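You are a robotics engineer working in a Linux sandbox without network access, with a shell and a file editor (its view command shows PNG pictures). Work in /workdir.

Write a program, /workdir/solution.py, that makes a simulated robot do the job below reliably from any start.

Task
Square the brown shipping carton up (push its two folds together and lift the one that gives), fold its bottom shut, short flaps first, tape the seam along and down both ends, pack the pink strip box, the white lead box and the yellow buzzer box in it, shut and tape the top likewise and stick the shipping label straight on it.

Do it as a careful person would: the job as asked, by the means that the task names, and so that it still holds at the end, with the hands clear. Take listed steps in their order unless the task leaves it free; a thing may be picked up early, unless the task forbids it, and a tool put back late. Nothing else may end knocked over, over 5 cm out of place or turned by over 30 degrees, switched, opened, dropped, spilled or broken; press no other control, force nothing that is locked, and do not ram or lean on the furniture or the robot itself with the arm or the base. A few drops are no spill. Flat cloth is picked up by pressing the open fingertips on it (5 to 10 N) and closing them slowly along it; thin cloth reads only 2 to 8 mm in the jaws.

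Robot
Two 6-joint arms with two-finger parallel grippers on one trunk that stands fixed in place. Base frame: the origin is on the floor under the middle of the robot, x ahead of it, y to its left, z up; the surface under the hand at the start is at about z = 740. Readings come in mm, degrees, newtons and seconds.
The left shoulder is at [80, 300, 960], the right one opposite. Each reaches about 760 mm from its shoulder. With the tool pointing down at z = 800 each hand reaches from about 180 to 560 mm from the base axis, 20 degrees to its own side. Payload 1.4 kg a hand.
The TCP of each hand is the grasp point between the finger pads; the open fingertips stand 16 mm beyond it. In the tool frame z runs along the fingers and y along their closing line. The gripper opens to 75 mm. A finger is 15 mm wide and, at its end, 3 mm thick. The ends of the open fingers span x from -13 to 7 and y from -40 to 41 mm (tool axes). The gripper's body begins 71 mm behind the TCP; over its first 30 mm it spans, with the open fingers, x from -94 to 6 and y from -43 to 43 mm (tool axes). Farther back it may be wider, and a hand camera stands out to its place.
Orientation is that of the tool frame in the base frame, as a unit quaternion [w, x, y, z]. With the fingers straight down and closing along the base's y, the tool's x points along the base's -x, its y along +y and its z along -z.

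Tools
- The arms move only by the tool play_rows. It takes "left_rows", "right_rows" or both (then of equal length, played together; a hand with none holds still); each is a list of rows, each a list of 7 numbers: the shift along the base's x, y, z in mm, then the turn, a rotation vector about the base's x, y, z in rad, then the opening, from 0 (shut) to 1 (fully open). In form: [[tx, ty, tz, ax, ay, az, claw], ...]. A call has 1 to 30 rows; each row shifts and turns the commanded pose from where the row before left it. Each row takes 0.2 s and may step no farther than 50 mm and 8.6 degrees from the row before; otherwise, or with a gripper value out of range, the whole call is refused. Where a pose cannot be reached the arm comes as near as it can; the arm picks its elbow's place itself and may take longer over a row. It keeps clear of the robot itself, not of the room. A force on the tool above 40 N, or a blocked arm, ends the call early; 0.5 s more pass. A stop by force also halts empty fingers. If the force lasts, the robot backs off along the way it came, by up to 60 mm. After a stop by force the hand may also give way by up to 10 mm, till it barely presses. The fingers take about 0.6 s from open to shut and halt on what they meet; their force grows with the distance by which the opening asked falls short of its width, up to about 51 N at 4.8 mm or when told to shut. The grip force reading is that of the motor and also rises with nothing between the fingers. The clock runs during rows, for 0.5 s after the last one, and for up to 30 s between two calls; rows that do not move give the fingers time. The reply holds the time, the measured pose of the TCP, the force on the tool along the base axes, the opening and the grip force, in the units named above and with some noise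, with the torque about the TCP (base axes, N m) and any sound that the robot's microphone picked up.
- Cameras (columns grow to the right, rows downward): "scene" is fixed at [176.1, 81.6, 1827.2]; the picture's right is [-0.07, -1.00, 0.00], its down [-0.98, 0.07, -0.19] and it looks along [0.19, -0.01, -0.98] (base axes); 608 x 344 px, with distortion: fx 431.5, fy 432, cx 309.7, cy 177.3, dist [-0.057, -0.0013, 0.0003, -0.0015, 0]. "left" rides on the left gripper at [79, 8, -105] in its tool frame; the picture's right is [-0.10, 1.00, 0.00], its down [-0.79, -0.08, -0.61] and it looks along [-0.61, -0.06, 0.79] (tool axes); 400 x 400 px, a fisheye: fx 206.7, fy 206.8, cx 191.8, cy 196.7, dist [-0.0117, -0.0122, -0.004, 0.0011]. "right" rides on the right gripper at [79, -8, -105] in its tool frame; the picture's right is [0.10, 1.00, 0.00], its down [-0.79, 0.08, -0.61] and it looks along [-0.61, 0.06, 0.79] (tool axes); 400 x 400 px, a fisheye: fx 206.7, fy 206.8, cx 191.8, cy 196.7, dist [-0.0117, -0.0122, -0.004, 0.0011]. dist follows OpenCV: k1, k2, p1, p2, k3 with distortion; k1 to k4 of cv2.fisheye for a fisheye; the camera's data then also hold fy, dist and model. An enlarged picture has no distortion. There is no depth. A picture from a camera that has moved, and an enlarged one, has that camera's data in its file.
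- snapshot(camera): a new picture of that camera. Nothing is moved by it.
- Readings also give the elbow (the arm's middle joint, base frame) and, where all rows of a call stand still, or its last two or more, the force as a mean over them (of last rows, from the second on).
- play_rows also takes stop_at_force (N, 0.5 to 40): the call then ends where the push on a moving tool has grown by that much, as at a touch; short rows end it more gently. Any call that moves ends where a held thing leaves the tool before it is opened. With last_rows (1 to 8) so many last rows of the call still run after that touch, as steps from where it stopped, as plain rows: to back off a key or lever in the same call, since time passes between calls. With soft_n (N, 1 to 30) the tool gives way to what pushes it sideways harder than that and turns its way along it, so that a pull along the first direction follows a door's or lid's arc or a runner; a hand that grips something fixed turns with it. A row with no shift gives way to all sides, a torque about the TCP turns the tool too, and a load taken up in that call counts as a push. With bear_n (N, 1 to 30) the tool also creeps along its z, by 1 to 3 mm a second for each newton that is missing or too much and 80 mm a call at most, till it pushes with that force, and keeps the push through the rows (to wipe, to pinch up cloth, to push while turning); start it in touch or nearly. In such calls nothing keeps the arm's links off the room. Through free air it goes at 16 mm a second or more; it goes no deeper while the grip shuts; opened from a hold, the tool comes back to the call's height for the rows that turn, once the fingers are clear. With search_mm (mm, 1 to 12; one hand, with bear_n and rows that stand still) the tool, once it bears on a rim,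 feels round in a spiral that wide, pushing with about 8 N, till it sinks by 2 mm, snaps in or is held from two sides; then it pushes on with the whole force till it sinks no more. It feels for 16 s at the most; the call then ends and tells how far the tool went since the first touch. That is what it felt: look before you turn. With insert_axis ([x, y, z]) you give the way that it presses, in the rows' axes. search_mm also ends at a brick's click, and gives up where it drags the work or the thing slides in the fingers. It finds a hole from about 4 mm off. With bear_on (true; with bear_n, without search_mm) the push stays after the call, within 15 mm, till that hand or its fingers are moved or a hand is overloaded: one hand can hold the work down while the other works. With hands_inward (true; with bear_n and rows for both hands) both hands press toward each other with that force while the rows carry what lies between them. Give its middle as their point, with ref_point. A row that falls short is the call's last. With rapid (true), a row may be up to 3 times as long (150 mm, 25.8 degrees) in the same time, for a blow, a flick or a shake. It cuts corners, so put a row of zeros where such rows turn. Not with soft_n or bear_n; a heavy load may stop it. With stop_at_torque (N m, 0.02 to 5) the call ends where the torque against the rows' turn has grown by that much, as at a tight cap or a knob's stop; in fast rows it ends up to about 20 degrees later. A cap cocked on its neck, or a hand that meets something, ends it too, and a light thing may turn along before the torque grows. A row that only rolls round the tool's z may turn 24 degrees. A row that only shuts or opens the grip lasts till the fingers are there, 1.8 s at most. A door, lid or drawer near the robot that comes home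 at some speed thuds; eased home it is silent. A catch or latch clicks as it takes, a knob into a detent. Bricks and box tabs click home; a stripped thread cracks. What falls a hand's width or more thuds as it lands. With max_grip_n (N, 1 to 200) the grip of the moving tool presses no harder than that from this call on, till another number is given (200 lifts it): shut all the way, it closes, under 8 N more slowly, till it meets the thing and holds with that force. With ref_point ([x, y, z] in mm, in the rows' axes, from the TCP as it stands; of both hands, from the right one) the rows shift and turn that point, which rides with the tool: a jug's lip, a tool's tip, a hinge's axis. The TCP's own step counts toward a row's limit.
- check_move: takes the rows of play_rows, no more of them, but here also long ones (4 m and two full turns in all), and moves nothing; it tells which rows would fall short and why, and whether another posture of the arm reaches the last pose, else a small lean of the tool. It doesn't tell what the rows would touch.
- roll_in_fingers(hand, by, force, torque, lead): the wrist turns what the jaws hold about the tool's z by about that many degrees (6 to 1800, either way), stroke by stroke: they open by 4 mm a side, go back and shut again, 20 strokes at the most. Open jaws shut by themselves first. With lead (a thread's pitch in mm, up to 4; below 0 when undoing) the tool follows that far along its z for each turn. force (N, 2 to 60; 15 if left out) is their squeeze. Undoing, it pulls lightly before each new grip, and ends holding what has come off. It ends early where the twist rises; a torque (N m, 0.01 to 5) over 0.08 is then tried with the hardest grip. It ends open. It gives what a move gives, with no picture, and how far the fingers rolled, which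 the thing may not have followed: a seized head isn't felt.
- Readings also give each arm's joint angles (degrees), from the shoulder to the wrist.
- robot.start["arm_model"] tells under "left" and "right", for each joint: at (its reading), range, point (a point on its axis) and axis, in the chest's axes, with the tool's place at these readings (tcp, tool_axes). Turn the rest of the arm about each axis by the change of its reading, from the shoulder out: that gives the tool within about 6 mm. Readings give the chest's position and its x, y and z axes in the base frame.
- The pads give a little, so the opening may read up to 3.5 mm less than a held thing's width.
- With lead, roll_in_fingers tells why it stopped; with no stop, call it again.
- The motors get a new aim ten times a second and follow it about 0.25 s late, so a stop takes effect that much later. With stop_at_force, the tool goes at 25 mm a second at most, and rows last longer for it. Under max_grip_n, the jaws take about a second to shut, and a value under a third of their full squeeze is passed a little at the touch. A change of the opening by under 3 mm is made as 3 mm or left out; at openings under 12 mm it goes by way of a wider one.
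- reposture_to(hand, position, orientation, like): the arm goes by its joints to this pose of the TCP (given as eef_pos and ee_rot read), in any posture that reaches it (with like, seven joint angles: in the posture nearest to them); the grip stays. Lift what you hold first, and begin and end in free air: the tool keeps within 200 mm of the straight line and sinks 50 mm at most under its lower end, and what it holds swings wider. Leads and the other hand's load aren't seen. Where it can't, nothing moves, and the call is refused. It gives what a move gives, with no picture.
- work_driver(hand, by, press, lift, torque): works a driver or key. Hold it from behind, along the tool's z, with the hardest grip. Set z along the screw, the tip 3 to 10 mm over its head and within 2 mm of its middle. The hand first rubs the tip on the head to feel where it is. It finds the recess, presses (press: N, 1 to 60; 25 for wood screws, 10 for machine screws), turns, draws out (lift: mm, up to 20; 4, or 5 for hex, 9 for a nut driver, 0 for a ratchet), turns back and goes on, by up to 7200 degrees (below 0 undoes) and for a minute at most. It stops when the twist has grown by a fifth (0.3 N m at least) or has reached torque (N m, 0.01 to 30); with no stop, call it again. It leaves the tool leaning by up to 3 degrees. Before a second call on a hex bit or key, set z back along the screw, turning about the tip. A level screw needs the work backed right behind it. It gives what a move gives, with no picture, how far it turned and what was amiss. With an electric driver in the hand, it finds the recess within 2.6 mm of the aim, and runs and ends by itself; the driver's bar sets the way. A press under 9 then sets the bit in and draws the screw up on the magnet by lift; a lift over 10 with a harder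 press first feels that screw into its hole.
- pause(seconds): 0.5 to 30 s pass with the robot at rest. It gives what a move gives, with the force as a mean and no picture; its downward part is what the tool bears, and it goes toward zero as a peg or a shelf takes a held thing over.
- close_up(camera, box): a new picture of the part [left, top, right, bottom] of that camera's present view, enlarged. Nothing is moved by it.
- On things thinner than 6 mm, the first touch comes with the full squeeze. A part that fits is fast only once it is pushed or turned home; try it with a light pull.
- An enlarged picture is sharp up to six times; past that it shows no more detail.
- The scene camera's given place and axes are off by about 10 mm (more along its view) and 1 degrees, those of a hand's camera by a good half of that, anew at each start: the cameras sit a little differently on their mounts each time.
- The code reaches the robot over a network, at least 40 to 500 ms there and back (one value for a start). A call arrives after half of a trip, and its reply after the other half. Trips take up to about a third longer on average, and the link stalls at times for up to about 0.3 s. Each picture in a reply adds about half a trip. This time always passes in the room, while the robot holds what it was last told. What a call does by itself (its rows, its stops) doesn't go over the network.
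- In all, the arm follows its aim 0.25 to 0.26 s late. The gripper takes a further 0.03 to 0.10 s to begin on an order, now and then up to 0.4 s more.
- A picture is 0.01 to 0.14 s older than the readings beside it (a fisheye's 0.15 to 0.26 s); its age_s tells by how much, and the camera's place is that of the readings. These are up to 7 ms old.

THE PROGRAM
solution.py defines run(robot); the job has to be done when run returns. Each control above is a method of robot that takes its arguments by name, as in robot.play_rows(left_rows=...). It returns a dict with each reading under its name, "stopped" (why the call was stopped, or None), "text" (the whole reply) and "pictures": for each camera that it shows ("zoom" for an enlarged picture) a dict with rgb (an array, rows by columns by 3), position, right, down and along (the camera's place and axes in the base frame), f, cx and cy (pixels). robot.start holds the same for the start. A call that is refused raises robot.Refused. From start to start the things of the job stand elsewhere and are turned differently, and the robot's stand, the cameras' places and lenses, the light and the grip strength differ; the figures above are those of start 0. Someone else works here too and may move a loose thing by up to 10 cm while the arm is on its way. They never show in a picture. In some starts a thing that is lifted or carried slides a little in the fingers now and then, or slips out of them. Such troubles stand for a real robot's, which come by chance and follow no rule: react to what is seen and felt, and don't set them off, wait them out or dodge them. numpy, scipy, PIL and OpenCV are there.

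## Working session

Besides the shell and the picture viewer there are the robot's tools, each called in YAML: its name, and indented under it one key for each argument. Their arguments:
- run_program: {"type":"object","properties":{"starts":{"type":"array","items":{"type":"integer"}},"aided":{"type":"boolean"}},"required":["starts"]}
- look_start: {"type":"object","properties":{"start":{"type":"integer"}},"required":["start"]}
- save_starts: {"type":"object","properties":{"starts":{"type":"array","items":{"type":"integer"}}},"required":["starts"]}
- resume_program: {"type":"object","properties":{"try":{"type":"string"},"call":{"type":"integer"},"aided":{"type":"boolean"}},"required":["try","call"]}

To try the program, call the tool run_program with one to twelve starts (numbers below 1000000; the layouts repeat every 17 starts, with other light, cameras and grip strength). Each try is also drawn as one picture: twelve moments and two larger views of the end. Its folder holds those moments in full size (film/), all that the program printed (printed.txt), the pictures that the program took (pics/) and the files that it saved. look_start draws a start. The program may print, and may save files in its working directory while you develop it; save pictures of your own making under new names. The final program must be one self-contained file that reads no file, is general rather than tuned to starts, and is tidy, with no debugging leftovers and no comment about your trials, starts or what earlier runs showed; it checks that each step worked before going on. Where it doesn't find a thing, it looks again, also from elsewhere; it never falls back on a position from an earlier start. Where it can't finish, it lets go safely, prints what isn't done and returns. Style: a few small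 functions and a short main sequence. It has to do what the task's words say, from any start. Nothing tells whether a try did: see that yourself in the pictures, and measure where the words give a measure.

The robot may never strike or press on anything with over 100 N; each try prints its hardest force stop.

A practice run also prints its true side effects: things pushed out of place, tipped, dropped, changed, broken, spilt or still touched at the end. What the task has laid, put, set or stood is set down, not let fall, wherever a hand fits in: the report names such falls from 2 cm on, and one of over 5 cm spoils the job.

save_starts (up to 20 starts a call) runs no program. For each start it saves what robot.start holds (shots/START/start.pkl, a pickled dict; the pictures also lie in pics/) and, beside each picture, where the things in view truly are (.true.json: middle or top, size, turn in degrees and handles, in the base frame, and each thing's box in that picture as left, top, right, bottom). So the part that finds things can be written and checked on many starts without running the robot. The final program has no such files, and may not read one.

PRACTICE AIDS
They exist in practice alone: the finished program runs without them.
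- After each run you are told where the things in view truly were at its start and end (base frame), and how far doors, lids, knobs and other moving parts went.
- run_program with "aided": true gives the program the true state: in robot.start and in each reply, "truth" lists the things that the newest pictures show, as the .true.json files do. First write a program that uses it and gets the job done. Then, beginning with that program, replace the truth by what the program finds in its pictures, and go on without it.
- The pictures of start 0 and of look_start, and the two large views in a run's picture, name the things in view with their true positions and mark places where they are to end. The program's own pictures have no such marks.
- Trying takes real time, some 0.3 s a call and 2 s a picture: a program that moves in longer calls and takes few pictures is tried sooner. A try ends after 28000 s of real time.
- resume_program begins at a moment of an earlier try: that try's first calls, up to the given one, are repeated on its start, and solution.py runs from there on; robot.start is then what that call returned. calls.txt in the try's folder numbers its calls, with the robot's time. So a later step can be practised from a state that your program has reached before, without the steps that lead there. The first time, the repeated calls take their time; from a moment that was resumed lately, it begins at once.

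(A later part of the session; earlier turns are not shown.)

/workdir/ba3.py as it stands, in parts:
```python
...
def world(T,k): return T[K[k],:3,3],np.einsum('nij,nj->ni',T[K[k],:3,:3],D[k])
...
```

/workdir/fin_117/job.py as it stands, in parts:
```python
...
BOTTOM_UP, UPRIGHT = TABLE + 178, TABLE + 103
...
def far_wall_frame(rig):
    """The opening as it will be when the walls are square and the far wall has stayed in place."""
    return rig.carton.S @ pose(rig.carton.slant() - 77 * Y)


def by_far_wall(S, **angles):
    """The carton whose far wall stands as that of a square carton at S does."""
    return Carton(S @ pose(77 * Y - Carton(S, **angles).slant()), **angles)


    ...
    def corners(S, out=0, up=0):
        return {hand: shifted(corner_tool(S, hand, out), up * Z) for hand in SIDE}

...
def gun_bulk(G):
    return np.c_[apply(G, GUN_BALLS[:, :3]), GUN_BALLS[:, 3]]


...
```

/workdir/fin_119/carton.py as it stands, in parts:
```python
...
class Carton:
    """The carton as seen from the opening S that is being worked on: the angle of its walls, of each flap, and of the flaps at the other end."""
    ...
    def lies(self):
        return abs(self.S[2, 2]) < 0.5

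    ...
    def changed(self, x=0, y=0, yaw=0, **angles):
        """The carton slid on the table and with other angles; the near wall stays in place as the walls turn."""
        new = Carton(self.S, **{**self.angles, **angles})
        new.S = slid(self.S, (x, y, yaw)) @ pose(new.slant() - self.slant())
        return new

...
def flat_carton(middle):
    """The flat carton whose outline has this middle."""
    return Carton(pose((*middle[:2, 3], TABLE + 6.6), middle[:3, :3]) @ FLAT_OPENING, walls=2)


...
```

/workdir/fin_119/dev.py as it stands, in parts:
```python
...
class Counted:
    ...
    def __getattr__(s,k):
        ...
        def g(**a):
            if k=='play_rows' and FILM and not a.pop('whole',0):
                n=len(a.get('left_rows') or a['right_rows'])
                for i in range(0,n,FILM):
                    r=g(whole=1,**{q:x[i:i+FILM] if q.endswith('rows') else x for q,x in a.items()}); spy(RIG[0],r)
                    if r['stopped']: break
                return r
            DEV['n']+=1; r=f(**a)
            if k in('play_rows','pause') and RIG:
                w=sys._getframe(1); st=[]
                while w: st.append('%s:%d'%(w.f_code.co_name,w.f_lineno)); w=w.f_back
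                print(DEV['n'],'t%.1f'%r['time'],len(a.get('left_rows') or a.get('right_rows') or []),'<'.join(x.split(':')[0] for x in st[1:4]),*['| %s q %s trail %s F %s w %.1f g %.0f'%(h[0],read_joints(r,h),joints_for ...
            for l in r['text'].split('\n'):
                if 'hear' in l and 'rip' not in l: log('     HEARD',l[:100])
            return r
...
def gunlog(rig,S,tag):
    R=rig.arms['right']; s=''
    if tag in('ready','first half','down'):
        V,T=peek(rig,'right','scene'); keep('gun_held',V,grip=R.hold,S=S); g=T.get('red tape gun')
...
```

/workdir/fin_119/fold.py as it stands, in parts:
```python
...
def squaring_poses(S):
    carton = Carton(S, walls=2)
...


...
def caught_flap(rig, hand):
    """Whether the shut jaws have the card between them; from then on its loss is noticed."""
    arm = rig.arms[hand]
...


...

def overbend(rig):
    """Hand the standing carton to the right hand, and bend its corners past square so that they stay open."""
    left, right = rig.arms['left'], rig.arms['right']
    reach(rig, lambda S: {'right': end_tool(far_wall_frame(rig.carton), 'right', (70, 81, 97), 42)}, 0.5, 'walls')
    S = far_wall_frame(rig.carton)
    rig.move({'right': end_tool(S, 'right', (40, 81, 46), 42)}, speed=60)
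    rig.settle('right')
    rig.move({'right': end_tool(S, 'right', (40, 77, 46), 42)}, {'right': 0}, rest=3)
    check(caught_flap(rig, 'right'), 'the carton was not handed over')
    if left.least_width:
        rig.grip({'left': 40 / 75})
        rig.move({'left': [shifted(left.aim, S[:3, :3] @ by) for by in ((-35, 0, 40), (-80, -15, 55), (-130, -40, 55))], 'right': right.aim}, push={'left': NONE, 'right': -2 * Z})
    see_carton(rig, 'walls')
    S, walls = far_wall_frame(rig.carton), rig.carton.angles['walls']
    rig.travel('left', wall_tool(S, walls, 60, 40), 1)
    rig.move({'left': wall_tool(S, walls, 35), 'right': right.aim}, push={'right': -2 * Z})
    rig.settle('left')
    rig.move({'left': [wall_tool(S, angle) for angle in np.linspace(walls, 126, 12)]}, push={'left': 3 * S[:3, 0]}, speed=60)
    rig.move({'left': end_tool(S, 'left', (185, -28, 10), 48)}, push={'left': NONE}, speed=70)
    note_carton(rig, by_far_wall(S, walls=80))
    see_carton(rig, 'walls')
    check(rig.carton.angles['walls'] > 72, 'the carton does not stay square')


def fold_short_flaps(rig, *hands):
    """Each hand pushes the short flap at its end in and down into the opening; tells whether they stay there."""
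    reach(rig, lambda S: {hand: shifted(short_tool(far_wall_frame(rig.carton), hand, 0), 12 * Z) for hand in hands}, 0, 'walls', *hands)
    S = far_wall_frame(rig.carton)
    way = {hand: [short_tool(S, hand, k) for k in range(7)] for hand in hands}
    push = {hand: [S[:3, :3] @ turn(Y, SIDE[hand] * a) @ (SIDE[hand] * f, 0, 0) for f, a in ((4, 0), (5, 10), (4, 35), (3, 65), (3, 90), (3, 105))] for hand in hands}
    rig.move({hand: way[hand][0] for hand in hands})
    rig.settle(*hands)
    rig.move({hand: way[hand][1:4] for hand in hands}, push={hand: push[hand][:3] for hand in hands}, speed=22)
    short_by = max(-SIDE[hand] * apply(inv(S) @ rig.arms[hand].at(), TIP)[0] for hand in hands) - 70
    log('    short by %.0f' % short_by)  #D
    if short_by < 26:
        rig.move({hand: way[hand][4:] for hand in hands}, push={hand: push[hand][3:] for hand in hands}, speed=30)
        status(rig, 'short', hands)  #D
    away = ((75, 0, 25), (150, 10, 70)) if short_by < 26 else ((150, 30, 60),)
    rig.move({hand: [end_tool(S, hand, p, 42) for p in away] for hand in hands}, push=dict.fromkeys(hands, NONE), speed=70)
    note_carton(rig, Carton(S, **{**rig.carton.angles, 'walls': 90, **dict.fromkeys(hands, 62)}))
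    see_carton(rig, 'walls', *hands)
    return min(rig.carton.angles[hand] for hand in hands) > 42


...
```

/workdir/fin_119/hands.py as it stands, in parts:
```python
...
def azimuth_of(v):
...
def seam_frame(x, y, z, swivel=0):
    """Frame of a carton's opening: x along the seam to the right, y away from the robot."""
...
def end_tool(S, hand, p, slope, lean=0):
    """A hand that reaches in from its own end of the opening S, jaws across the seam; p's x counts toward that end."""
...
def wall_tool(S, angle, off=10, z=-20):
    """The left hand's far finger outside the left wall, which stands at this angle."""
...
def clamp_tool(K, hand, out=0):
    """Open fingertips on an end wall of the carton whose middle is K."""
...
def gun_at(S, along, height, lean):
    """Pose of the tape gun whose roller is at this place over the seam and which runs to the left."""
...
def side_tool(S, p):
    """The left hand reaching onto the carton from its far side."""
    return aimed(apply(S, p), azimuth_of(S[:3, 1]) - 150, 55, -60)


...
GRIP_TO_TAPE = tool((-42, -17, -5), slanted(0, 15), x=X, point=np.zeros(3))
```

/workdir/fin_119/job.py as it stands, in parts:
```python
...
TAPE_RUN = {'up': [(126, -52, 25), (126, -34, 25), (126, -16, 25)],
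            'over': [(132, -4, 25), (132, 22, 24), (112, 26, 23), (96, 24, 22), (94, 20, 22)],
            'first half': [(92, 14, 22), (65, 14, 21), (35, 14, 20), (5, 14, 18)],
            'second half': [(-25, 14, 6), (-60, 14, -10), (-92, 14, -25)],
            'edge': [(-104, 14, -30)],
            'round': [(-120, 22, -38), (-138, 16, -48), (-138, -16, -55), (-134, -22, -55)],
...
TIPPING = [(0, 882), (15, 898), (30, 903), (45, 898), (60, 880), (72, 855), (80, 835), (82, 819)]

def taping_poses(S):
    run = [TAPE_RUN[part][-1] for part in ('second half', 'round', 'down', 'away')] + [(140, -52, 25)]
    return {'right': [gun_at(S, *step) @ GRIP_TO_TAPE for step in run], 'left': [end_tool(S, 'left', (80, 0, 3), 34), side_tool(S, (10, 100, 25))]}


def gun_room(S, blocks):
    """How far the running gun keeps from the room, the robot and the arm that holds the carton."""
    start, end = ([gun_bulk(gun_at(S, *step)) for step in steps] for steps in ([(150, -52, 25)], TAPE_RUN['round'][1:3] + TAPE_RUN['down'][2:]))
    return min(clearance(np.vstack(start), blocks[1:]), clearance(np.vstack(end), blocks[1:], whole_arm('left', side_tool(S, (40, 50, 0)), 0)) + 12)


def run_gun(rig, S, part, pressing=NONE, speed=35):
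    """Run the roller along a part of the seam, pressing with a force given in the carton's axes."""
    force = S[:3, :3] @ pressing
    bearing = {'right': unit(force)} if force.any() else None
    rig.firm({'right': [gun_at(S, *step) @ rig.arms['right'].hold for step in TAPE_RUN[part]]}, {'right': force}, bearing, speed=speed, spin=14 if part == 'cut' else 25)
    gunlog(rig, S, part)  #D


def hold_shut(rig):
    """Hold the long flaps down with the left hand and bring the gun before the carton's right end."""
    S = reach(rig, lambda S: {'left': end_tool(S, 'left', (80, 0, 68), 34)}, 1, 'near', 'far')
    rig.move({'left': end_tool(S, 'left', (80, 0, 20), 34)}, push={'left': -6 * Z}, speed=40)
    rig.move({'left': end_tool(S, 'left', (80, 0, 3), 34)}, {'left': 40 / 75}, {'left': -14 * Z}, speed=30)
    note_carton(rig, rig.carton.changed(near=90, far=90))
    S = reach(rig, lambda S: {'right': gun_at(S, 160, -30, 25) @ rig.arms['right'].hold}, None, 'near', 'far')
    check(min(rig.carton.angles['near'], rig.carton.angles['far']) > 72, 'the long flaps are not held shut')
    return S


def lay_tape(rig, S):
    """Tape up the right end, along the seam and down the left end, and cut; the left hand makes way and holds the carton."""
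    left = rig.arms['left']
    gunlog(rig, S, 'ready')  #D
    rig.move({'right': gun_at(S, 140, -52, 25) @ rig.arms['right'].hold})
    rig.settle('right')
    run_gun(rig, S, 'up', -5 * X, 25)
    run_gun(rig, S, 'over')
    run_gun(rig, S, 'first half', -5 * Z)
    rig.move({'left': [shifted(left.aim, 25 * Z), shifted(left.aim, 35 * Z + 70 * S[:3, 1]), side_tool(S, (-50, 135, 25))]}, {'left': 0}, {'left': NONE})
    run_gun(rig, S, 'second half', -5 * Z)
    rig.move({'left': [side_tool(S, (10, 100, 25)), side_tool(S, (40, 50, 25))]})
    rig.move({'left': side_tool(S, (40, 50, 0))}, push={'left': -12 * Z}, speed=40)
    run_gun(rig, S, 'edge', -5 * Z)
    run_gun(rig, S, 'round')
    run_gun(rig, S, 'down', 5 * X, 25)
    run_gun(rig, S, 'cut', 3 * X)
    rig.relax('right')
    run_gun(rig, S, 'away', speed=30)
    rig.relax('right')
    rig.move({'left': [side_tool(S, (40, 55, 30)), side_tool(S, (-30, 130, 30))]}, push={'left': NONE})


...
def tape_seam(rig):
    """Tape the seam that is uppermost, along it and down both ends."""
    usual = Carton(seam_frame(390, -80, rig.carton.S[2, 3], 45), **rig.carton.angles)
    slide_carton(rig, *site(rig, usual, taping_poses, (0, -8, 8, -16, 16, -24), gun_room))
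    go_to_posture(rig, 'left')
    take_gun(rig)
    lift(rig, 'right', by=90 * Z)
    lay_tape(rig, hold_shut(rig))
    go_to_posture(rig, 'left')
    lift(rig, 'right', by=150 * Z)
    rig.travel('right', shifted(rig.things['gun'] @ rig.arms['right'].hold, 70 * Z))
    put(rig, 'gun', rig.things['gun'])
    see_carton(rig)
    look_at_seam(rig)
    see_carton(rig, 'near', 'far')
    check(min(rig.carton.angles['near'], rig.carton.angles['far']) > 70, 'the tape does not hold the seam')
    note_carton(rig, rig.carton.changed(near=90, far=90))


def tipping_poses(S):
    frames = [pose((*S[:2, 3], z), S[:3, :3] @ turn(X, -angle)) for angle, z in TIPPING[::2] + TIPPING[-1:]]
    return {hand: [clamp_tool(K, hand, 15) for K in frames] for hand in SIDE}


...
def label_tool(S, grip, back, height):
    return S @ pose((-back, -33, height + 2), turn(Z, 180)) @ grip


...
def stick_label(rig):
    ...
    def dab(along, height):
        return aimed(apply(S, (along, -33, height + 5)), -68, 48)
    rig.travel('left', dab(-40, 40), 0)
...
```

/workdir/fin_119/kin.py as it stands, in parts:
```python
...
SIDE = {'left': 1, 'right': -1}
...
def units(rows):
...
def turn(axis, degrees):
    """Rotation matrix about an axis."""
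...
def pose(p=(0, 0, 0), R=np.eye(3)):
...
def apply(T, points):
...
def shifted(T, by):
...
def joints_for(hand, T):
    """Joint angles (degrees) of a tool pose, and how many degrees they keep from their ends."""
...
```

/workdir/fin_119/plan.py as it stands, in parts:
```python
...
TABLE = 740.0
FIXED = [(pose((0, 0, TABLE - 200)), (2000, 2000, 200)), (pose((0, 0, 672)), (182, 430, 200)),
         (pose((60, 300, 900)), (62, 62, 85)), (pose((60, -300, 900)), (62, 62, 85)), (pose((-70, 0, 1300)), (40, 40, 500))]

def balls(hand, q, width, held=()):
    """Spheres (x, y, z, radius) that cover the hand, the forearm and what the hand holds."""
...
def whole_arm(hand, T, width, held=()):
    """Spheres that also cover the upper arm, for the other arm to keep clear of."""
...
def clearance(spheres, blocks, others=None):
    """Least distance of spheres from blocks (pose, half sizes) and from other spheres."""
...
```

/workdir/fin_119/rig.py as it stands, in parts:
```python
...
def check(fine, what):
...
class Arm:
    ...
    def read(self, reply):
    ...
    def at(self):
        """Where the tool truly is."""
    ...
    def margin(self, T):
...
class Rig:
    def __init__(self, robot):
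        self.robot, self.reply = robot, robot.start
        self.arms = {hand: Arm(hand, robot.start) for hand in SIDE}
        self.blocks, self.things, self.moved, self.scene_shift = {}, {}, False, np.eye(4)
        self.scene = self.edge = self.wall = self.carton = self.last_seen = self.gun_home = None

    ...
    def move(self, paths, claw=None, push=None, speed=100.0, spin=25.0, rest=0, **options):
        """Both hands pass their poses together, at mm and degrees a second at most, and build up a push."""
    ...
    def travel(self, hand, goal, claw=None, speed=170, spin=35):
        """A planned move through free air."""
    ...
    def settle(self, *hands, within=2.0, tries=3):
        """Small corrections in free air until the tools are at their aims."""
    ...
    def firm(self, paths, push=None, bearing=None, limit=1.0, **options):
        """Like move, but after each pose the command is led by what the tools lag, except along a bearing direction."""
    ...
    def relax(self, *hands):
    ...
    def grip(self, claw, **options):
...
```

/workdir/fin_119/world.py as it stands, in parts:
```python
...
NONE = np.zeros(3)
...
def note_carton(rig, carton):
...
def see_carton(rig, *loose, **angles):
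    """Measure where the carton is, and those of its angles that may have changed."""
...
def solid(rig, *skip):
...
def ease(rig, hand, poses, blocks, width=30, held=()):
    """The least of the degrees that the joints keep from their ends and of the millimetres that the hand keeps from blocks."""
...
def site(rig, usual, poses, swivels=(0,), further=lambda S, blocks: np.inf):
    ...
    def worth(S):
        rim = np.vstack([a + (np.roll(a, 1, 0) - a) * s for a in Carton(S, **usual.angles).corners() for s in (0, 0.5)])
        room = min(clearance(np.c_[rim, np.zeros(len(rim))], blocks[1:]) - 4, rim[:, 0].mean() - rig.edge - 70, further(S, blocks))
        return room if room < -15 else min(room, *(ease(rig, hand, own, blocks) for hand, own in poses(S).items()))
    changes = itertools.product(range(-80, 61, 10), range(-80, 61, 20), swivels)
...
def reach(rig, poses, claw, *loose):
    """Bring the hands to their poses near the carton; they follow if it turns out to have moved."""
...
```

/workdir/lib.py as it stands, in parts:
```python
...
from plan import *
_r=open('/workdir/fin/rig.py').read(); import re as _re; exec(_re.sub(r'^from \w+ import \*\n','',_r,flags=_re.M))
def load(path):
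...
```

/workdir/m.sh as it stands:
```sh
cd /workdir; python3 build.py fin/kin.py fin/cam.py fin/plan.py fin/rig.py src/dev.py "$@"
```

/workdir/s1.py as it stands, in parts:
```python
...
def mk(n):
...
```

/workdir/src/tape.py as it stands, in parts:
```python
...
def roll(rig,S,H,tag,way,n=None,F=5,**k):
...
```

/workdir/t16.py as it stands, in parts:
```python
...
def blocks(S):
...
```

```bash
cd /workdir; python3 - <<'E'
import re
def sub(f,a,b,n=1):
    t=open(f).read(); assert t.count(a)>=1,(f,a); assert n!=1 or t.count(a)==1,(f,a,t.count(a)); open(f,'w').write(t.replace(a,b))
f='fin/fold.py'
t=open(f).read()
a=t.index('def overbend(rig):'); b=t.index('def fold_short_flaps')
t=t[:a]+'''def hand_over(rig):
    """The right hand takes the standing carton by its far flap, and the left one leaves it."""
    left, right = rig.arms['left'], rig.arms['right']
    reach(rig, lambda S: {'right': end_tool(far_wall_frame(rig.carton), 'right', (70, 81, 97), 42)}, 0.5, 'walls')
    S = far_wall_frame(rig.carton)
    rig.move({'right': end_tool(S, 'right', (40, 81, 46), 42)}, speed=60)
    rig.settle('right')
    rig.move({'right': end_tool(S, 'right', (40, 77, 46), 42)}, {'right': 0}, rest=3)
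    check(caught_flap(rig, 'right'), 'the carton was not handed over')
    if left.least_width:
        rig.grip({'left': 40 / 75})
        rig.move({'left': [shifted(left.aim, S[:3, :3] @ by) for by in ((-35, 0, 40), (-80, -15, 55), (-130, -40, 55))], 'right': right.aim}, push={'left': NONE, 'right': -2 * Z})
    see_carton(rig, 'walls')


def overbend(rig, angle):
    """Bend the corners of the held carton past square, so that they stay open."""
    S, walls = far_wall_frame(rig.carton), rig.carton.angles['walls']
    rig.travel('left', wall_tool(S, walls, 60, 40), 1)
    rig.move({'left': wall_tool(S, walls, 35), 'right': rig.arms['right'].aim}, push={'right': -2 * Z})
    rig.settle('left')
    rig.move({'left': [wall_tool(S, a) for a in np.linspace(walls, angle, 12)]}, push={'left': 3 * S[:3, 0]}, speed=60)
    rig.move({'left': end_tool(S, 'left', (185, -28, 10), 48)}, push={'left': NONE}, speed=70)
    note_carton(rig, by_far_wall(S, walls=88))
    rig.corners_bent = True


def true_walls(rig):
    """Bend the held carton's walls on, or draw its far wall back, till they stand nearly square."""
    for angle in (122, 128, 132, 134):
        walls = rig.carton.angles['walls']
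        if walls < 75 or not rig.corners_bent:
            overbend(rig, angle)
        elif walls > 93:
            square = rig.carton.changed(walls=86)
            by = (far_wall_frame(square) - far_wall_frame(rig.carton))[:3, 3]
            rig.move({'right': shifted(rig.arms['right'].aim, by)}, push={'right': NONE}, speed=30)
            rig.settle('right', tries=1)
            note_carton(rig, square)
        else:
            return
        see_carton(rig, 'walls')
    check(72 < rig.carton.angles['walls'] < 97, 'the carton does not stay square')


'''+t[b:]
open(f,'w').write(t)
sub(f,'''    if short_by < 26:''','''    if short_by < 15:''')
sub(f,'''if short_by < 26 else''','''if short_by < 15 else''')
sub(f,'''    note_carton(rig, Carton(S, **{**rig.carton.angles, 'walls': 90, **dict.fromkeys(hands, 62)}))
    see_carton(rig, 'walls', *hands)''','''    if short_by < 15:
        note_carton(rig, Carton(S, **{**rig.carton.angles, 'walls': 90, **dict.fromkeys(hands, 62)}))
    see_carton(rig, 'walls', *hands)''')
sub(f,'''        overbend(rig)
        check(any(fold_short_flaps(rig, 'left') for _ in range(2)), 'a short flap did not fold')
''','''        hand_over(rig)
        check(any(true_walls(rig) or fold_short_flaps(rig, 'left') for _ in range(3)), 'a short flap did not fold')
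''')
sub('fin/rig.py','''        self.blocks, self.things, self.moved, self.scene_shift = {}, {}, False, np.eye(4)
''','''        self.blocks, self.things, self.scene_shift = {}, {}, np.eye(4)
        self.moved = self.corners_bent = False
''')
sub('fin/plan.py','(pose((-70, 0, 1300)), (40, 40, 500))','(pose((-40, 0, 1300)), (40, 70, 500))')
sub('fin/hands.py',"azimuth_of(S[:3, 1]) - 150, 55, -60)","azimuth_of(S[:3, 1]) - 143, 60, -60)")
f='fin/job.py'
t=open(f).read()
a=t.index('def taping_poses'); b=t.index('def hold_shut')
t=t[:a]+'''def taping_poses(S):
    run = [TAPE_RUN[part][-1] for part in ('second half', 'down', 'away')] + [TAPE_RUN['round'][2], (140, -52, 25)]
    return {'right': [gun_at(S, *step) @ GRIP_TO_TAPE for step in run],
            'left': [end_tool(S, 'left', (80, 0, 3), 34), side_tool(S, (10, 100, 25)), side_tool(S, (40, 50, 0))]}


def gun_room(S, blocks):
    """How far the running gun and its hand keep from the room, the robot and the arm that holds the carton."""
    start, end = gun_at(S, 150, -52, 25), [gun_at(S, *step) for step in TAPE_RUN['edge'] + TAPE_RUN['round'] + TAPE_RUN['down'][2:]]
    guns, holder = np.vstack([gun_bulk(G) for G in end]), whole_arm('left', side_tool(S, (40, 50, 0)), 0)
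    fingers = np.vstack([balls('right', joints_for('right', G @ GRIP_TO_TAPE)[0], 22)[:12] for G in end])
    return min(clearance(gun_bulk(start), blocks[1:]), clearance(guns, blocks[1:], holder) + 12, clearance(fingers, [], holder) - 38)


def run_gun(rig, S, part, pressing=NONE, speed=35):
    """Run the roller along a part of the seam with a force given in the carton's axes; gives S shifted to where the roller felt it."""
    arm, force = rig.arms['right'], S[:3, :3] @ pressing
    way = units(force)
    for step in TAPE_RUN[part]:
        rig.firm({'right': [gun_at(S, *step) @ arm.hold]}, {'right': force}, {'right': way}, speed=speed, spin=14 if part == 'cut' else 25)
        S = shifted(S, way * np.clip(0.7 * way @ (apply(arm.at(), arm.point) - apply(arm.aim, arm.point)), -2, 4))
    gunlog(rig, S, part)  #D
    return S


'''+t[b:]
open(f,'w').write(t)
sub(f,"    run_gun(rig, S, 'first half', -5 * Z)","    felt = run_gun(rig, S, 'first half', -6 * Z)")
sub(f,"    run_gun(rig, S, 'second half', -5 * Z)","    felt = run_gun(rig, felt, 'second half', -6 * Z)")
sub(f,'''    run_gun(rig, S, 'edge', -5 * Z)
    run_gun(rig, S, 'round')
    run_gun(rig, S, 'down', 5 * X, 25)
    run_gun(rig, S, 'cut', 3 * X)
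    rig.relax('right')
    run_gun(rig, S, 'away', speed=30)''','''    run_gun(rig, felt, 'edge', -6 * Z)
    run_gun(rig, felt, 'round')
    felt = run_gun(rig, felt, 'down', 5 * X, 25)
    run_gun(rig, felt, 'cut', 3 * X)
    rig.relax('right')
    run_gun(rig, felt, 'away', speed=30)''')
sub(f,"(0, -8, 8, -16, 16, -24), gun_room)","(0, -4, 4, -8, 8, -12, 12), gun_room)")
sub(f,'''    frames = [pose((*S[:2, 3], z), S[:3, :3] @ turn(X, -angle)) for angle, z in TIPPING[::2] + TIPPING[-1:]]
    return {hand: [clamp_tool(K, hand, 15) for K in frames] for hand in SIDE}''','''    frames = [pose((*S[:2, 3], z), S[:3, :3] @ turn(X, -angle)) for angle, z in TIPPING[::2] + TIPPING[-1:]]
    return {hand: [clamp_tool(frames[0], hand, 30)] + [clamp_tool(K, hand) for K in frames] + [clamp_tool(frames[-1], hand, 25)] for hand in SIDE}''')
sub(f,"(-back, -33, height + 2)","(-back, -29, height + 2)")
sub(f,"(along, -33, height + 5)","(along, -29, height + 5)")
sub('fin/world.py',"rim[:, 0].mean() - rig.edge - 70, further(S, blocks))","rim[:, 0].mean() - rig.edge - 70, further(S, blocks))\n        room = room if usual.lies() else min(room, rim[:, 0].min() - rig.edge + 38)")
sub('fin/dev.py',"np.array(r[h+'_wrist_force']),r[h+'_grip_width']","np.r_[r[h+'_wrist_force'],100*np.array(r[h+'_torque'])],r[h+'_grip_width']")
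E
grep -n "def gunlog" -A7 fin/dev.py | head -3; cat dshow.sh; time bash dall.sh | cut -c1-230
```

```text
89:def gunlog(rig,S,tag):
90-    R=rig.arms['right']; s=''
91-    if tag in('ready','first half','down'):
grep -v "^    " /tmp/all.txt | awk '/^####/{printf "\n%s:",$3;next} /^= /{st=$2;next} /^end t/{next} /^(parking|gun stand|label grip)/{if($NF>=7)next} /^site/{if($NF>=8)next} {printf " [%s] %s;",substr(st,1,8),$0}'; echo

0: [tape_sea] camera left (-40, 62, 0, 230) 10 1.00; [tape_sea] camera right (80, 50, 0, 230) 10 0.71; [tape_sea] camera left (-60, 62, 0, 230) 10 0.99; [tape_sea] camera right (100, 35, 0, 230) 10 0.86; [stick_la] camera left (-1
1: [tape_sea] camera left (-40, 62, 0, 230) 10 1.00; [tape_sea] camera right (80, 50, 0, 230) 10 0.71; [tape_sea] camera left (-40, 62, 0, 230) 10 0.99; [tape_sea] camera right (100, 15, -40, 230) 10 0.65; [stick_la] camera left (
2: [erect] parking yellow (180, -20, -50, 0) 3; [tape_sea] camera left (-40, 62, 0, 230) 10 1.00; [tape_sea] camera right (80, 35, -40, 230) 10 0.67; [fold_lon] UNREACHABLE left [474. 241. 912.] (([ 11.,  48.,  70.,  90., -66., 11
3: [tape_sea] camera left (-40, 62, 0, 230) 10 1.00; [tape_sea] camera right (80, 35, -40, 230) 10 0.67; [fold_lon] UNREACHABLE left [474. 241. 912.] (([ 11.,  48.,  70.,  90., -66., 118.]), (-2.2946106781222824)); [tape_sea] came
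4: [tape_sea] camera left (-40, 62, 0, 230) 10 1.00; [tape_sea] camera right (80, 50, 0, 230) 10 0.71; [tape_sea] camera left (-40, 62, 0, 230) 10 1.00; [tape_sea] camera right (100, 50, 0, 230) 7 0.84; [stick_la] camera left (-10
5: [tape_sea] camera left (-40, 62, 0, 230) 10 1.00; [tape_sea] camera right (80, 50, 0, 230) 10 0.71; [tape_sea] camera left (-40, 62, 0, 230) 10 1.00; [tape_sea] camera right (100, 35, 0, 230) 9 0.82; [stick_la] camera left (-10
6: [tape_sea] camera left (-40, 62, 0, 230) 10 1.00; [tape_sea] camera right (80, 50, 0, 230) 10 0.71; [tape_sea] camera left (-40, 62, 0, 230) 10 1.00; [tape_sea] camera right (100, 50, 0, 230) 7 0.84; [stick_la] camera left (-10
7: [tape_sea] camera left (-40, 62, 0, 230) 10 1.00; [tape_sea] camera right (80, 50, 0, 230) 10 0.71; [tape_sea] camera left (-40, 62, 0, 230) 10 0.99; [tape_sea] camera right (80, 35, 0, 230) 10 0.61; [stick_la] camera left (-10
8: [tape_sea] camera left (-40, 62, 0, 230) 10 1.00; [tape_sea] camera right (80, 50, 0, 230) 10 0.71; [tape_sea] camera left (-40, 62, 0, 230) 10 1.00; [tape_sea] camera right (100, 35, 0, 230) 9 0.82; [stick_la] camera left (-10
9: [tape_sea] site (-30, -80, -8) worth 6; [tape_sea] UNREACHABLE left [ 429. -144.  952.] (([-36.,  72.,  14.,  63., -54.,  -7.]), (-2.3257833362853493)); [tape_sea] camera left (-60, 62, 0, 230) 10 0.99; [tape_sea] camera right 
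10: [tape_sea] camera left (-40, 62, 0, 230) 10 1.00; [tape_sea] camera right (80, 50, 0, 230) 10 0.71; [tape_sea] camera left (-40, 62, 0, 230) 10 1.00; [tape_sea] camera right (100, 35, 0, 230) 9 0.82; [stick_la] camera left (-1
11: [tape_sea] camera left (-40, 62, 0, 230) 10 1.00; [tape_sea] camera right (80, 50, 0, 230) 10 0.71; [tape_sea] camera left (-40, 62, 0, 230) 10 1.00; [tape_sea] camera right (100, 50, 0, 230) 7 0.84; [stick_la] camera left (-1
12: [tape_sea] camera left (-40, 62, 0, 230) 10 1.00; [tape_sea] camera right (80, 50, 0, 230) 10 0.71; [tape_sea] camera left (-40, 62, 0, 230) 10 1.00; [tape_sea] camera right (100, 50, 0, 230) 7 0.84; [stick_la] camera left (-1
13: [tape_sea] camera left (-40, 62, 0, 230) 10 1.00; [tape_sea] camera right (80, 50, 0, 230) 10 0.71; [tape_sea] camera left (-40, 62, 0, 230) 10 1.00; [tape_sea] camera right (100, 35, 0, 230) 9 0.82; [stick_la] label grip (0, 
14: [tape_sea] camera left (-40, 62, 0, 230) 10 1.00; [tape_sea] camera right (80, 50, 0, 230) 10 0.71; [tape_sea] camera left (-40, 62, 0, 230) 10 1.00; [tape_sea] camera right (80, 35, 0, 230) 10 0.67; [stick_la] camera left (-1
15: [erect] site (-70, -20, 0) worth 0; [tape_sea] camera left (-40, 62, 0, 230) 10 1.00; [tape_sea] camera right (80, 50, 0, 230) 10 0.71; [tape_sea] camera left (-40, 62, 0, 230) 10 1.00; [tape_sea] camera right (100, 50, 0, 230
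16: [tape_sea] camera left (-40, 62, 0, 230) 10 1.00; [tape_sea] camera right (80, 50, 0, 230) 10 0.71; [tape_sea] camera left (-40, 62, 0, 230) 10 0.99; [tape_sea] camera right (100, 35, 0, 230) 10 0.84; [stick_la] camera left (-
real	1m0.620s
user	1m50.104s
sys	0m0.107s
```

```bash
cd /workdir; cat > dshow.sh <<'E'
grep -v "^    \|^camera" /tmp/all.txt | sed -E 's/UNREACHABLE (l|r)[a-z]+ \[[^]]*\] \(\(/UN\1/; s/  +/ /g; s/\.,//g; s/\), \((-?[0-9]+)\.[0-9]+\)\)/ \1/' | awk '/^####/{printf "\n%s:",$3;next} /^= /{st=$2;next} /^end t/{next} /^(parking|gun stand|label grip)/{if($NF>=7)next} /^site/{if($NF>=8 && st!="tape_seam")next} {printf " [%s] %s;",substr(st,1,6),$0}'; echo
E
bash dshow.sh
```

```text
0: [tape_s] site (0, 0, 0) worth 10; [tape_s] site (-20, -60, -8) worth 8;
1: [tape_s] site (0, 0, 0) worth 10; [tape_s] site (20, 60, 12) worth 10;
2: [erect] parking yellow (180, -20, -50, 0) 3; [tape_s] site (30, 0, 4) worth 10; [fold_l] UNl[ 11 48 70 90 -66 118.] -2; [tape_s] site (50, 40, 12) worth 10;
3: [tape_s] site (40, 0, 4) worth 10; [fold_l] UNl[ 11 48 70 90 -66 118.] -2; [tape_s] site (30, -20, 0) worth 9;
4: [tape_s] site (0, 0, 0) worth 10; [tape_s] site (10, 20, 4) worth 10;
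5: [tape_s] site (0, 0, 0) worth 10; [tape_s] site (0, 0, 0) worth 10;
6: [tape_s] site (0, 0, 0) worth 10; [tape_s] site (10, 20, 4) worth 10;
7: [tape_s] site (0, 0, 0) worth 10; [tape_s] site (20, 0, 12) worth 10;
8: [tape_s] site (0, 0, 0) worth 10; [tape_s] site (0, 0, 0) worth 10;
9: [tape_s] site (-30, -80, -8) worth 6; [tape_s] UNl[-36 72 14 63 -54 -7.] -2; [tape_s] site (-30, 0, -4) worth -3;
10: [tape_s] site (0, 0, 0) worth 10; [tape_s] site (0, 0, 0) worth 10;
11: [tape_s] site (0, 0, 0) worth 10; [tape_s] site (10, 20, 4) worth 10;
12: [tape_s] site (0, 0, 0) worth 10; [tape_s] site (10, 20, 4) worth 10;
13: [tape_s] site (0, 0, 0) worth 10; [tape_s] site (0, -20, 0) worth 10; [stick_] label grip (0, 46) 4.752894452272699;
14: [tape_s] site (0, 0, 0) worth 10; [tape_s] site (10, 0, 4) worth 10;
15: [erect] site (-70, -20, 0) worth 0; [tape_s] site (0, 0, 0) worth 10; [tape_s] site (10, 40, 4) worth 9;
16: [tape_s] site (0, 0, 0) worth 10; [tape_s] site (-10, -20, -4) worth 10;
```

```bash
cd /workdir; sed -i 's/side_tool(S, (10, 100, 25)), side_tool(S, (40, 50, 0))\]}/side_tool(S, (10, 100, 25)), side_tool(S, (40, 50, 25))]}/' fin/job.py; cat > s5.py <<'E'
exec(open("/workdir/s1.py").read().split("\nif __na"+"me__")[0])
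rig=mk(9); blocks=solid(rig); print([k for k in rig.blocks], rig.blocks['leaflet'], rig.blocks['label'][0][:3,3])
for z,other in ((UPRIGHT,90),(BOTTOM_UP,0)):
  res=[]
  for x,y,sw in itertools.product(range(340,401,10),range(-160,-19,20),range(33,58,4)):
    S=seam_frame(x,y,z,sw); c=Carton(S,other=other,near=46,far=46,left=62,right=62)
    rim = np.vstack([a + (np.roll(a, 1, 0) - a) * s for a in c.corners() for s in (0, 0.5)])
    start, end = gun_at(S, 150, -52, 25), [gun_at(S, *step) for step in TAPE_RUN['edge'] + TAPE_RUN['round'] + TAPE_RUN['down'][2:]]
    guns, holder = np.vstack([gun_bulk(G) for G in end]), whole_arm('left', side_tool(S, (40, 50, 0)), 0)
    fingers = np.vstack([balls('right', joints_for('right', G @ GRIP_TO_TAPE)[0], 22)[:12] for G in end])
    t=dict(rim=clearance(np.c_[rim, np.zeros(len(rim))], blocks[1:]) - 4, **{'st_'+k[:4]:clearance(gun_bulk(start),[b]) for k,b in rig.blocks.items() if k!='wall'},gb=clearance(guns,blocks[1:])+12,gl=clearance(guns,[],holder)+12,fi=clearance(fingers,[],holder)-38,**{h:ease(rig,h,p,blocks) for h,p in taping_poses(S).items()})
    res.append((min(t.values()),x,y,sw,t))
  res.sort(key=lambda r:-r[0])
  for r in res[:7]: print(r[1:4],' '.join('%s %.0f'%kv for kv in r[4].items()))
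E
python3 s5.py; ls shots/9/pics | head
```

```text
['wall', 'leaflet', 'gun', 'label'] (array([[  1.,  -0.,   1., 632.],
       [  0.,   1.,   0.,  48.],
       [ -1.,   0.,   1., 799.],
       [  0.,   0.,   0.,   1.]]), array([100., 235., 180.])) [ 557. -362.  777.]
(360, -80, 41) rim -1 st_leaf 27 st_gun 87 st_labe -2 gb 19 gl 14 fi 3 right -3 left 30
(360, -100, 45) rim -2 st_leaf 29 st_gun 89 st_labe -5 gb 11 gl 50 fi 43 right -7 left 26
(360, -80, 45) rim -3 st_leaf 12 st_gun 102 st_labe 7 gb 11 gl 38 fi 27 right -7 left 26
(360, -60, 45) rim -5 st_leaf -4 st_gun 117 st_labe 22 gb 11 gl 26 fi 12 right -7 left 26
(350, -80, 41) rim 8 st_leaf 32 st_gun 82 st_labe -2 gb 10 gl 19 fi 6 right -7 left 27
(370, -80, 41) rim -9 st_leaf 23 st_gun 93 st_labe -1 gb 28 gl 9 fi 1 right 6 left 27
(350, -60, 41) rim 6 st_leaf 17 st_gun 97 st_labe 11 gb 10 gl 8 fi -10 right -8 left 27
(360, -160, 37) rim 9 st_leaf 111 st_gun 85 st_labe 39 gb 75 gl 35 fi 6 right 7 left 9
(360, -140, 37) rim 7 st_leaf 100 st_gun 99 st_labe 46 gb 75 gl 26 fi -1 right 7 left 20
(370, -160, 41) rim -3 st_leaf 95 st_gun 93 st_labe 32 gb 75 gl 55 fi 24 right 5 left 22
(360, -80, 41) rim -1 st_leaf 56 st_gun 132 st_labe 67 gb 68 gl 15 fi 1 right -3 left 30
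(350, -140, 37) rim 16 st_leaf 107 st_gun 95 st_labe 52 gb 67 gl 29 fi 6 right -3 left 29
(350, -160, 37) rim 17 st_leaf 118 st_gun 84 st_labe 45 gb 67 gl 40 fi 11 right -3 left 21
(350, -120, 37) rim 14 st_leaf 99 st_gun 101 st_labe 59 gb 67 gl 19 fi 2 right -3 left 30
000_left.json
000_left.png
000_left.true.json
000_right.json
000_right.png
000_right.true.json
000_scene.json
000_scene.png
000_scene.true.json
```

View /workdir/runs/119_start26/film.png

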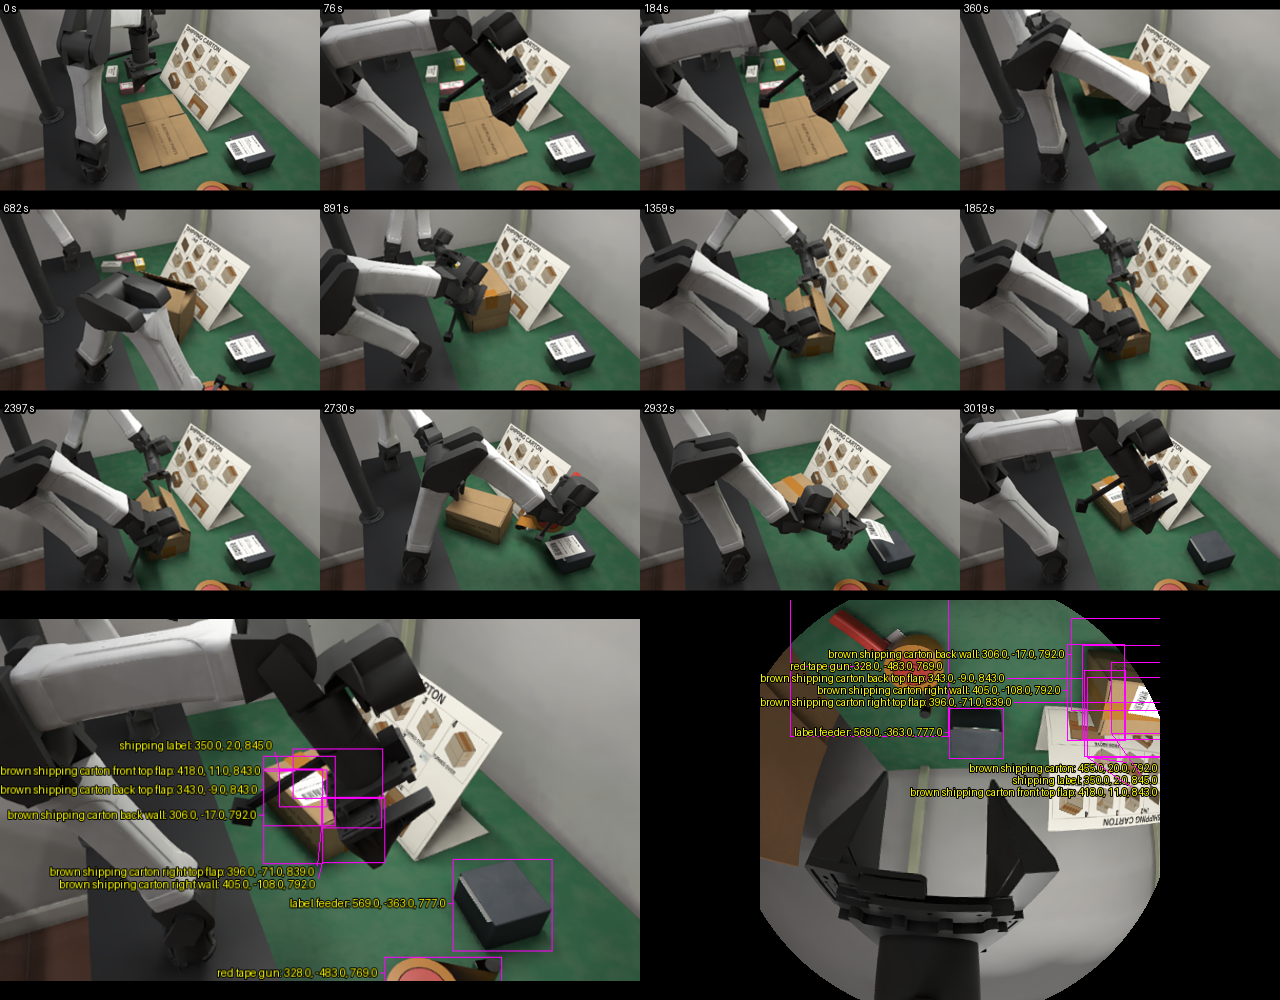

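```bash
cd /workdir; cat > s6.py <<'E'
exec(open("/workdir/s1.py").read().split("\nif __na"+"me__")[0])
rig=mk(15); blocks=solid(rig); res=[]
for x,y,sw in itertools.product(range(330,441,10),range(-75,106,20),(-9,-2,5,12,19,26)):
    c=flat_carton(seam_frame(x,y,TABLE,sw)); S=c.S
    rim = np.vstack([a + (np.roll(a, 1, 0) - a) * s for a in c.corners() for s in (0, 0.5)])
    P=squaring_poses(S)
    t=dict(rim=clearance(np.c_[rim, np.zeros(len(rim))], blocks[1:]) - 4,**{'l%d'%i:ease(rig,'left',[p],blocks) for i,p in enumerate(P['left'])},r=ease(rig,'right',P['right'],blocks),rj=rig.arms['right'].margin(P['right'][0]))
    res.append((min(t.values()),x,y,sw,t))
res.sort(key=lambda r:-r[0])
for r in res[:14]: print(r[1:4],' '.join('%s %.0f'%kv for kv in r[4].items()))
E
python3 s6.py;  sed -n '/== 1 /,/== 2 /p' runs/119_start32/log.txt | grep -v "^   #.*\(pink\|white\|yellow\|gun\|label\)\|score\|arrived" | cut -c1-150 | awk '!(substr($0,1,20)==p){print} {p=substr($0,1,20)}' | head -70
```

```text
(330, -55, 5) rim 0 l0 1 l1 10 l2 7 l3 8 r 4 rj 42
(420, 65, -9) rim 0 l0 20 l1 -1 l2 3 l3 1 r 0 rj 41
(410, 65, -9) rim 9 l0 20 l1 -1 l2 1 l3 -0 r 1 rj 39
(440, 105, -2) rim 6 l0 20 l1 -2 l2 1 l3 0 r 25 rj 59
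(340, -15, 5) rim 11 l0 11 l1 3 l2 1 l3 -0 r -4 rj 42
(340, -35, 5) rim 11 l0 11 l1 6 l2 3 l3 4 r -4 rj 43
(410, 65, 19) rim 2 l0 20 l1 3 l2 -4 l3 -2 r 6 rj 54
(340, -55, 5) rim -5 l0 11 l1 9 l2 6 l3 8 r -4 rj 45
(410, 45, -9) rim 10 l0 20 l1 -5 l2 -1 l3 -1 r -5 rj 38
(440, 85, -2) rim 7 l0 20 l1 -5 l2 -2 l3 -1 r 18 rj 58
(400, 45, -9) rim 18 l0 20 l1 -5 l2 -4 l3 -5 r 4 rj 36
(410, 85, 19) rim 1 l0 20 l1 0 l2 -4 l3 -6 r 23 rj 55
(430, 85, -2) rim 16 l0 20 l1 -6 l2 -5 l3 -4 r 18 rj 55
(430, 105, -2) rim 15 l0 20 l1 -6 l2 -5 l3 -2 r 25 rj 56
== 1 erect call 88 t112
parking white (180, 20, 40, 0) 3
     to (240, 370, 60) 10
   grip t148 l at [225.  388.7 775.9] err [-0.1 -0.5  0.7] 0.5deg F [-2.1  0.   2.1] w 54.1
parking pink (0, 0, 0, 0) 10
     to (360, 475, 180) 10
   grip t173 l at [357.7 254.  775.4] err [2.5 1.1 0.4] 0.6deg F [-3.3  0.8  2.4] w 51.0
site (-70, -20, 0) worth -3
   #5 t198 slr [262.3 -31.6 747.1] yaw -30.8 tip 0 w=2 n=0 f=0 l=0 r=0 fit 0.18 | off [-0.6 -0.5] -0.1  tip 0
   drawn t208 l at [309.7  55.5 767.7] err [-4.6  5.   0.9] 1.6deg F [-2.1 -0.8  8.9] w 0.0
   drawn t208 r at [ 373.1 -136.3  768.7] err [ 1.1 -0.9  1.9] 0.7deg F [-0.4  0.8  7.4] w 0.0
   #6 t212 slr [270.3 -47.4 746. ] yaw -0.8 tip 0 w=2 n=0 f=0 l=0 r=0 fit 0.29 | off [-1.3 -1.2] 0.1  tip 0
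   #7 t222 slr [271.3 -44.5 748.1] yaw -0.7 tip 0 w=3 n=0 f=0 l=0 r=0 fit 0.33 | off [-0.3  1.7] 0.1  tip 0
STOP  [('right', '3', '10.0')] []
STOP  [('right', '1', '8.0')] []
   touch t238 l at [290.7 163.4 755.1] err [-5.7  0.3  0. ] 1.0deg F [0.1 0.6 5.9] w 0.0
   touch t238 r at [ 285.4 -257.5  768. ] err [ -3.2 -24.   12.3] 0.7deg F [-0.6 -1.2  1.3] w 12.1
STOP  [('right', '1', '37.0')] []
    span 1 119
    span 7 121
    span 12 119
    span 18 98
    span 25 81
    span 45 77
    span 70 106
    span 86 137
   squared t260 l at [293.  146.3 761.1] err [ -3.4 -16.8   6. ] 6.2deg F [ 2.8 -2.7  3. ] w 0.0
   squared t260 r at [288.6 -96.8 909.5] err [-1.8 -4.5  2.2] 1.2deg F [-3.2 -2.3 -0.9] w 12.1
   left off t262 l at [296.9 206.3 755.4] err [-0.1 -1.7  0.3] 0.9deg F [-2.1 -2.1  1. ] w 0.0
   left off t262 r at [ 283.4 -111.8  887. ] err [ -7.  -19.5 -17.3] 6.1deg F [-0.1 -0.3  1.4] w 12.1
   #8 t266 slr [269.4 -30.  745.8] yaw -0.4 tip 0 w=1 n=0 f=0 l=0 r=0 fit 0.34 | off [-0.6 -0.5] 0.0  tip 0
   #9 t269 slr [269.1 -30.1 746.3] yaw -0.4 tip 0 w=2 n=0 f=0 l=0 r=0 fit 0.38 | off [-0.9 -0.7] -0.0  tip 0
site (-70, -20, 0) worth -3
ANCHOR right False [ 0.4  0.9  0.4 -0.8 -0.4  0.5] time: 274.9
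left_eef_pos: [292.5, 175.8, 798.1]
left_ee_rot: [0.006, 0.017, 0.959, -0.282]
left_wrist_force: [-0.7, 0.5, 1.6]
left_torque: [-0.03, -0.01, -0.02]
left_grip_width: 0.0
left_grasp_force: 
   #10 t279 slr [269.7 -28.7 747.5] yaw -0.4 tip 0 w=3 n=0 f=0 l=0 r=0 fit 0.34 | off [-0.3  0.8] -0.0  tip 0
STOP  [('right', '3', '8.0')] []
STOP  [('right', '1', '6.0')] []
   touch t294 l at [295.  181.9 755. ] err [ 1.3  0.8 -0.1] 0.7deg F [-1.1  0.7  6.4] w 0.0
   touch t294 r at [ 288.8 -240.7  768.9] err [  0.8 -25.2  13.2] 0.4deg F [ 0.7 -1.1  1.8] w 12.1
STOP  [('right', '1', '41.0')] []
    span 1 132
    span 7 135
    span 12 132
    span 18 90
    span 25 73
    span 45 68
    span 70 93
    span 86 123
   squared t341 l at [292.8 174.9 754.8] err [-0.9 -6.2 -0.3] 1.7deg F [-0.1 -1.8  2.6] w 0.0
   squared t341 r at [291.3 -83.9 905. ] err [ 2.3 -9.6 -2.3] 1.7deg F [-3.2 -2.1 -0.6] w 12.1
   left off t343 l at [295.  227.5 755.2] err [1.  1.4 0.1] 0.7deg F [-3.5 -1.8  1.2] w 0.0
   left off t343 r at [ 285.5 -100.4  878.7] err [ -3.5 -26.1 -25.6] 8.2deg F [ 0.5 -0.1  1.2] w 12.1
   #11 t346 slr [269.7 -30.8 745.5] yaw -0.3 tip 0 w=1 n=0 f=0 l=0 r=0 fit 0.38 | off [-0.3 -1.3] 0.1  tip 0
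   #12 t350 slr [269.3 -30.8 745.6] yaw -0.3 tip 0 w=1 n=0 f=0 l=0 r=0 fit 0.40 | off [-0.8 -1.4] 0.0  tip 0
site (-70, -20, 0) worth -3
ANCHOR right False [ 0.3  0.3  0.6 -0.8  1.2  0.4] time: 355.8
left_eef_pos: [293.8, 181.7, 797.8]
left_ee_rot: [0.007, 0.017, 0.963, -0.268]
left_wrist_force: [-0.2, 0.6, 2.6]
left_torque: [0.04, 0.01, -0.04]
left_grip_width: 0.0
left_grasp_force: 40
   #13 t358 slr [269.4 -28.9 747.5] yaw -0.4 tip 0 w=3 n=0 f=0 l=0 r=0 fit 0.34 | off [-0.6  0.6] -0.0  tip 0
STOP  [('right', '3', '7.0')] []
```

```bash
cd /workdir; cat > s7.py <<'E'
exec(open("/workdir/s1.py").read().split("\nif __na"+"me__")[0])
rig=mk(15); blocks=solid(rig); names=['table','trunk','pedL','pedR','mast']+list(rig.blocks)
for x,y,sw in ((410,65,-9),(410,45,-2),(400,25,5),(400,45,5),(380,25,5),(360,5,5),(330,-55,5),(400,-35,5)):
    c=flat_carton(seam_frame(x,y,TABLE,sw)); P=squaring_poses(c.S); print(x,y,sw)
    for h,T in [('left',p) for p in P['left'][1:]]+[('right',P['right'][0])]:
        q=joints_for(h,T)[0]; b=balls(h,q,30 if h=='left' else 12); d=[(clearance(b,[k]),n,int(np.argmin([clearance(s[None],[k]) for s in b]))) for k,n in zip(blocks[1:],names[1:])]
        print('   ',h,q,'%.0f %s %d'%min(d))
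E
python3 s7.py; python3 -c "
import json
for t in json.load(open('/workdir/shots/15/pics/000_scene.true.json'))['things']:
    if 'label' in t['name']: print(t)"
```

```text
410 65 -9
    left [ 10. -56. 176.   9. -54. 105.] -3 pedL 22
    left [ 19. -48. 173.  14. -61. 117.] -0 pedL 22
    left [ -4. -25. 175. -30. -42.  93.] -3 pedL 23
    right [ 14.  28. 136.  -7.  23.  30.] -5 label 16
410 45 -2
    left [-27. -82. 181.  14. -15.  78.] -31 pedL 22
    left [-14. -86. 180.  21. -27.  84.] -30 pedL 22
    left [-25. -30. 180. -37. -17.  79.] -17 pedL 23
    right [  8.  33. 127.   4.  27.  17.] -16 label 11
400 25 5
    left [-69. -63. 180.  -2.  30.  59.] -11 pedL 22
    left [-65. -79. 180.  13.  27.  60.] -28 pedL 22
    left [-51. -27. 179. -39.  13.  66.] -17 pedL 23
    right [  4.  37. 118.  14.  30.   5.] -19 label 11
400 45 5
    left [-64. -81. 180.  14.  25.  61.] -30 pedL 22
    left [-58. -96. 180.  30.  20.  64.] -35 pedL 22
    left [-45. -36. 181. -33.   8.  69.] -18 pedL 23
    right [  7.  37. 118.  12.  29.   8.] -15 label 14
380 25 5
    left [-81. -66. 179.   6.  41.  52.] -11 pedL 22
    left [-80. -82. 179.  22.  40.  53.] -28 pedL 22
    left [-58. -35. 180. -32.  20.  64.] -16 pedL 23
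    right [  4.  34. 124.  12.  30.   5.] -19 label 11
360 5 5
    left [-93. -50. 176.  -0.  51.  43.] -4 pedL 19
    left [-94. -62. 177.  12.  52.  41.] -9 pedL 22
    left [-70. -30. 178. -33.  31.  58.] -14 pedL 23
    right [  1.  31. 129.  11.  30.   1.] -19 label 11
330 -55 5
    left [-102.  -19.  165.  -12.   58.   33.] 10 mast 21
    left [-104.  -25.  167.   -6.   59.   30.] 1 pedL 18
    left [-85. -10. 167. -36.  44.  49.] 8 trunk 9
    right [-11.  29. 133.  16.  31. -13.] -2 label 16
400 -35 5
    left [-77. -26. 173. -29.  37.  54.] 7 pedL 23
    left [-76. -34. 176. -24.  36.  55.] -0 pedL 23
    left [-62.  -8. 169. -47.  24.  62.] 11 pedL 23
    right [ -6.  37. 116.  21.  31.  -6.] -34 label 7
{'name': 'shipping label', 'centre': [460.0, -293.0, 815.0], 'size': [76.0, 114.0, 0.0], 'yaw': -90.0, 'tilt': 0, 'foot_top_z': [814.0, 816.0], 'box': [310, 40, 331, 65]}
{'name': 'label feeder', 'centre': [486.0, -293.0, 777.0], 'size': [120.0, 118.0, 75.0], 'yaw': -90.0, 'tilt': 0, 'foot_top_z': [740.0, 815.0], 'box': [300, 33, 339, 76]}
```

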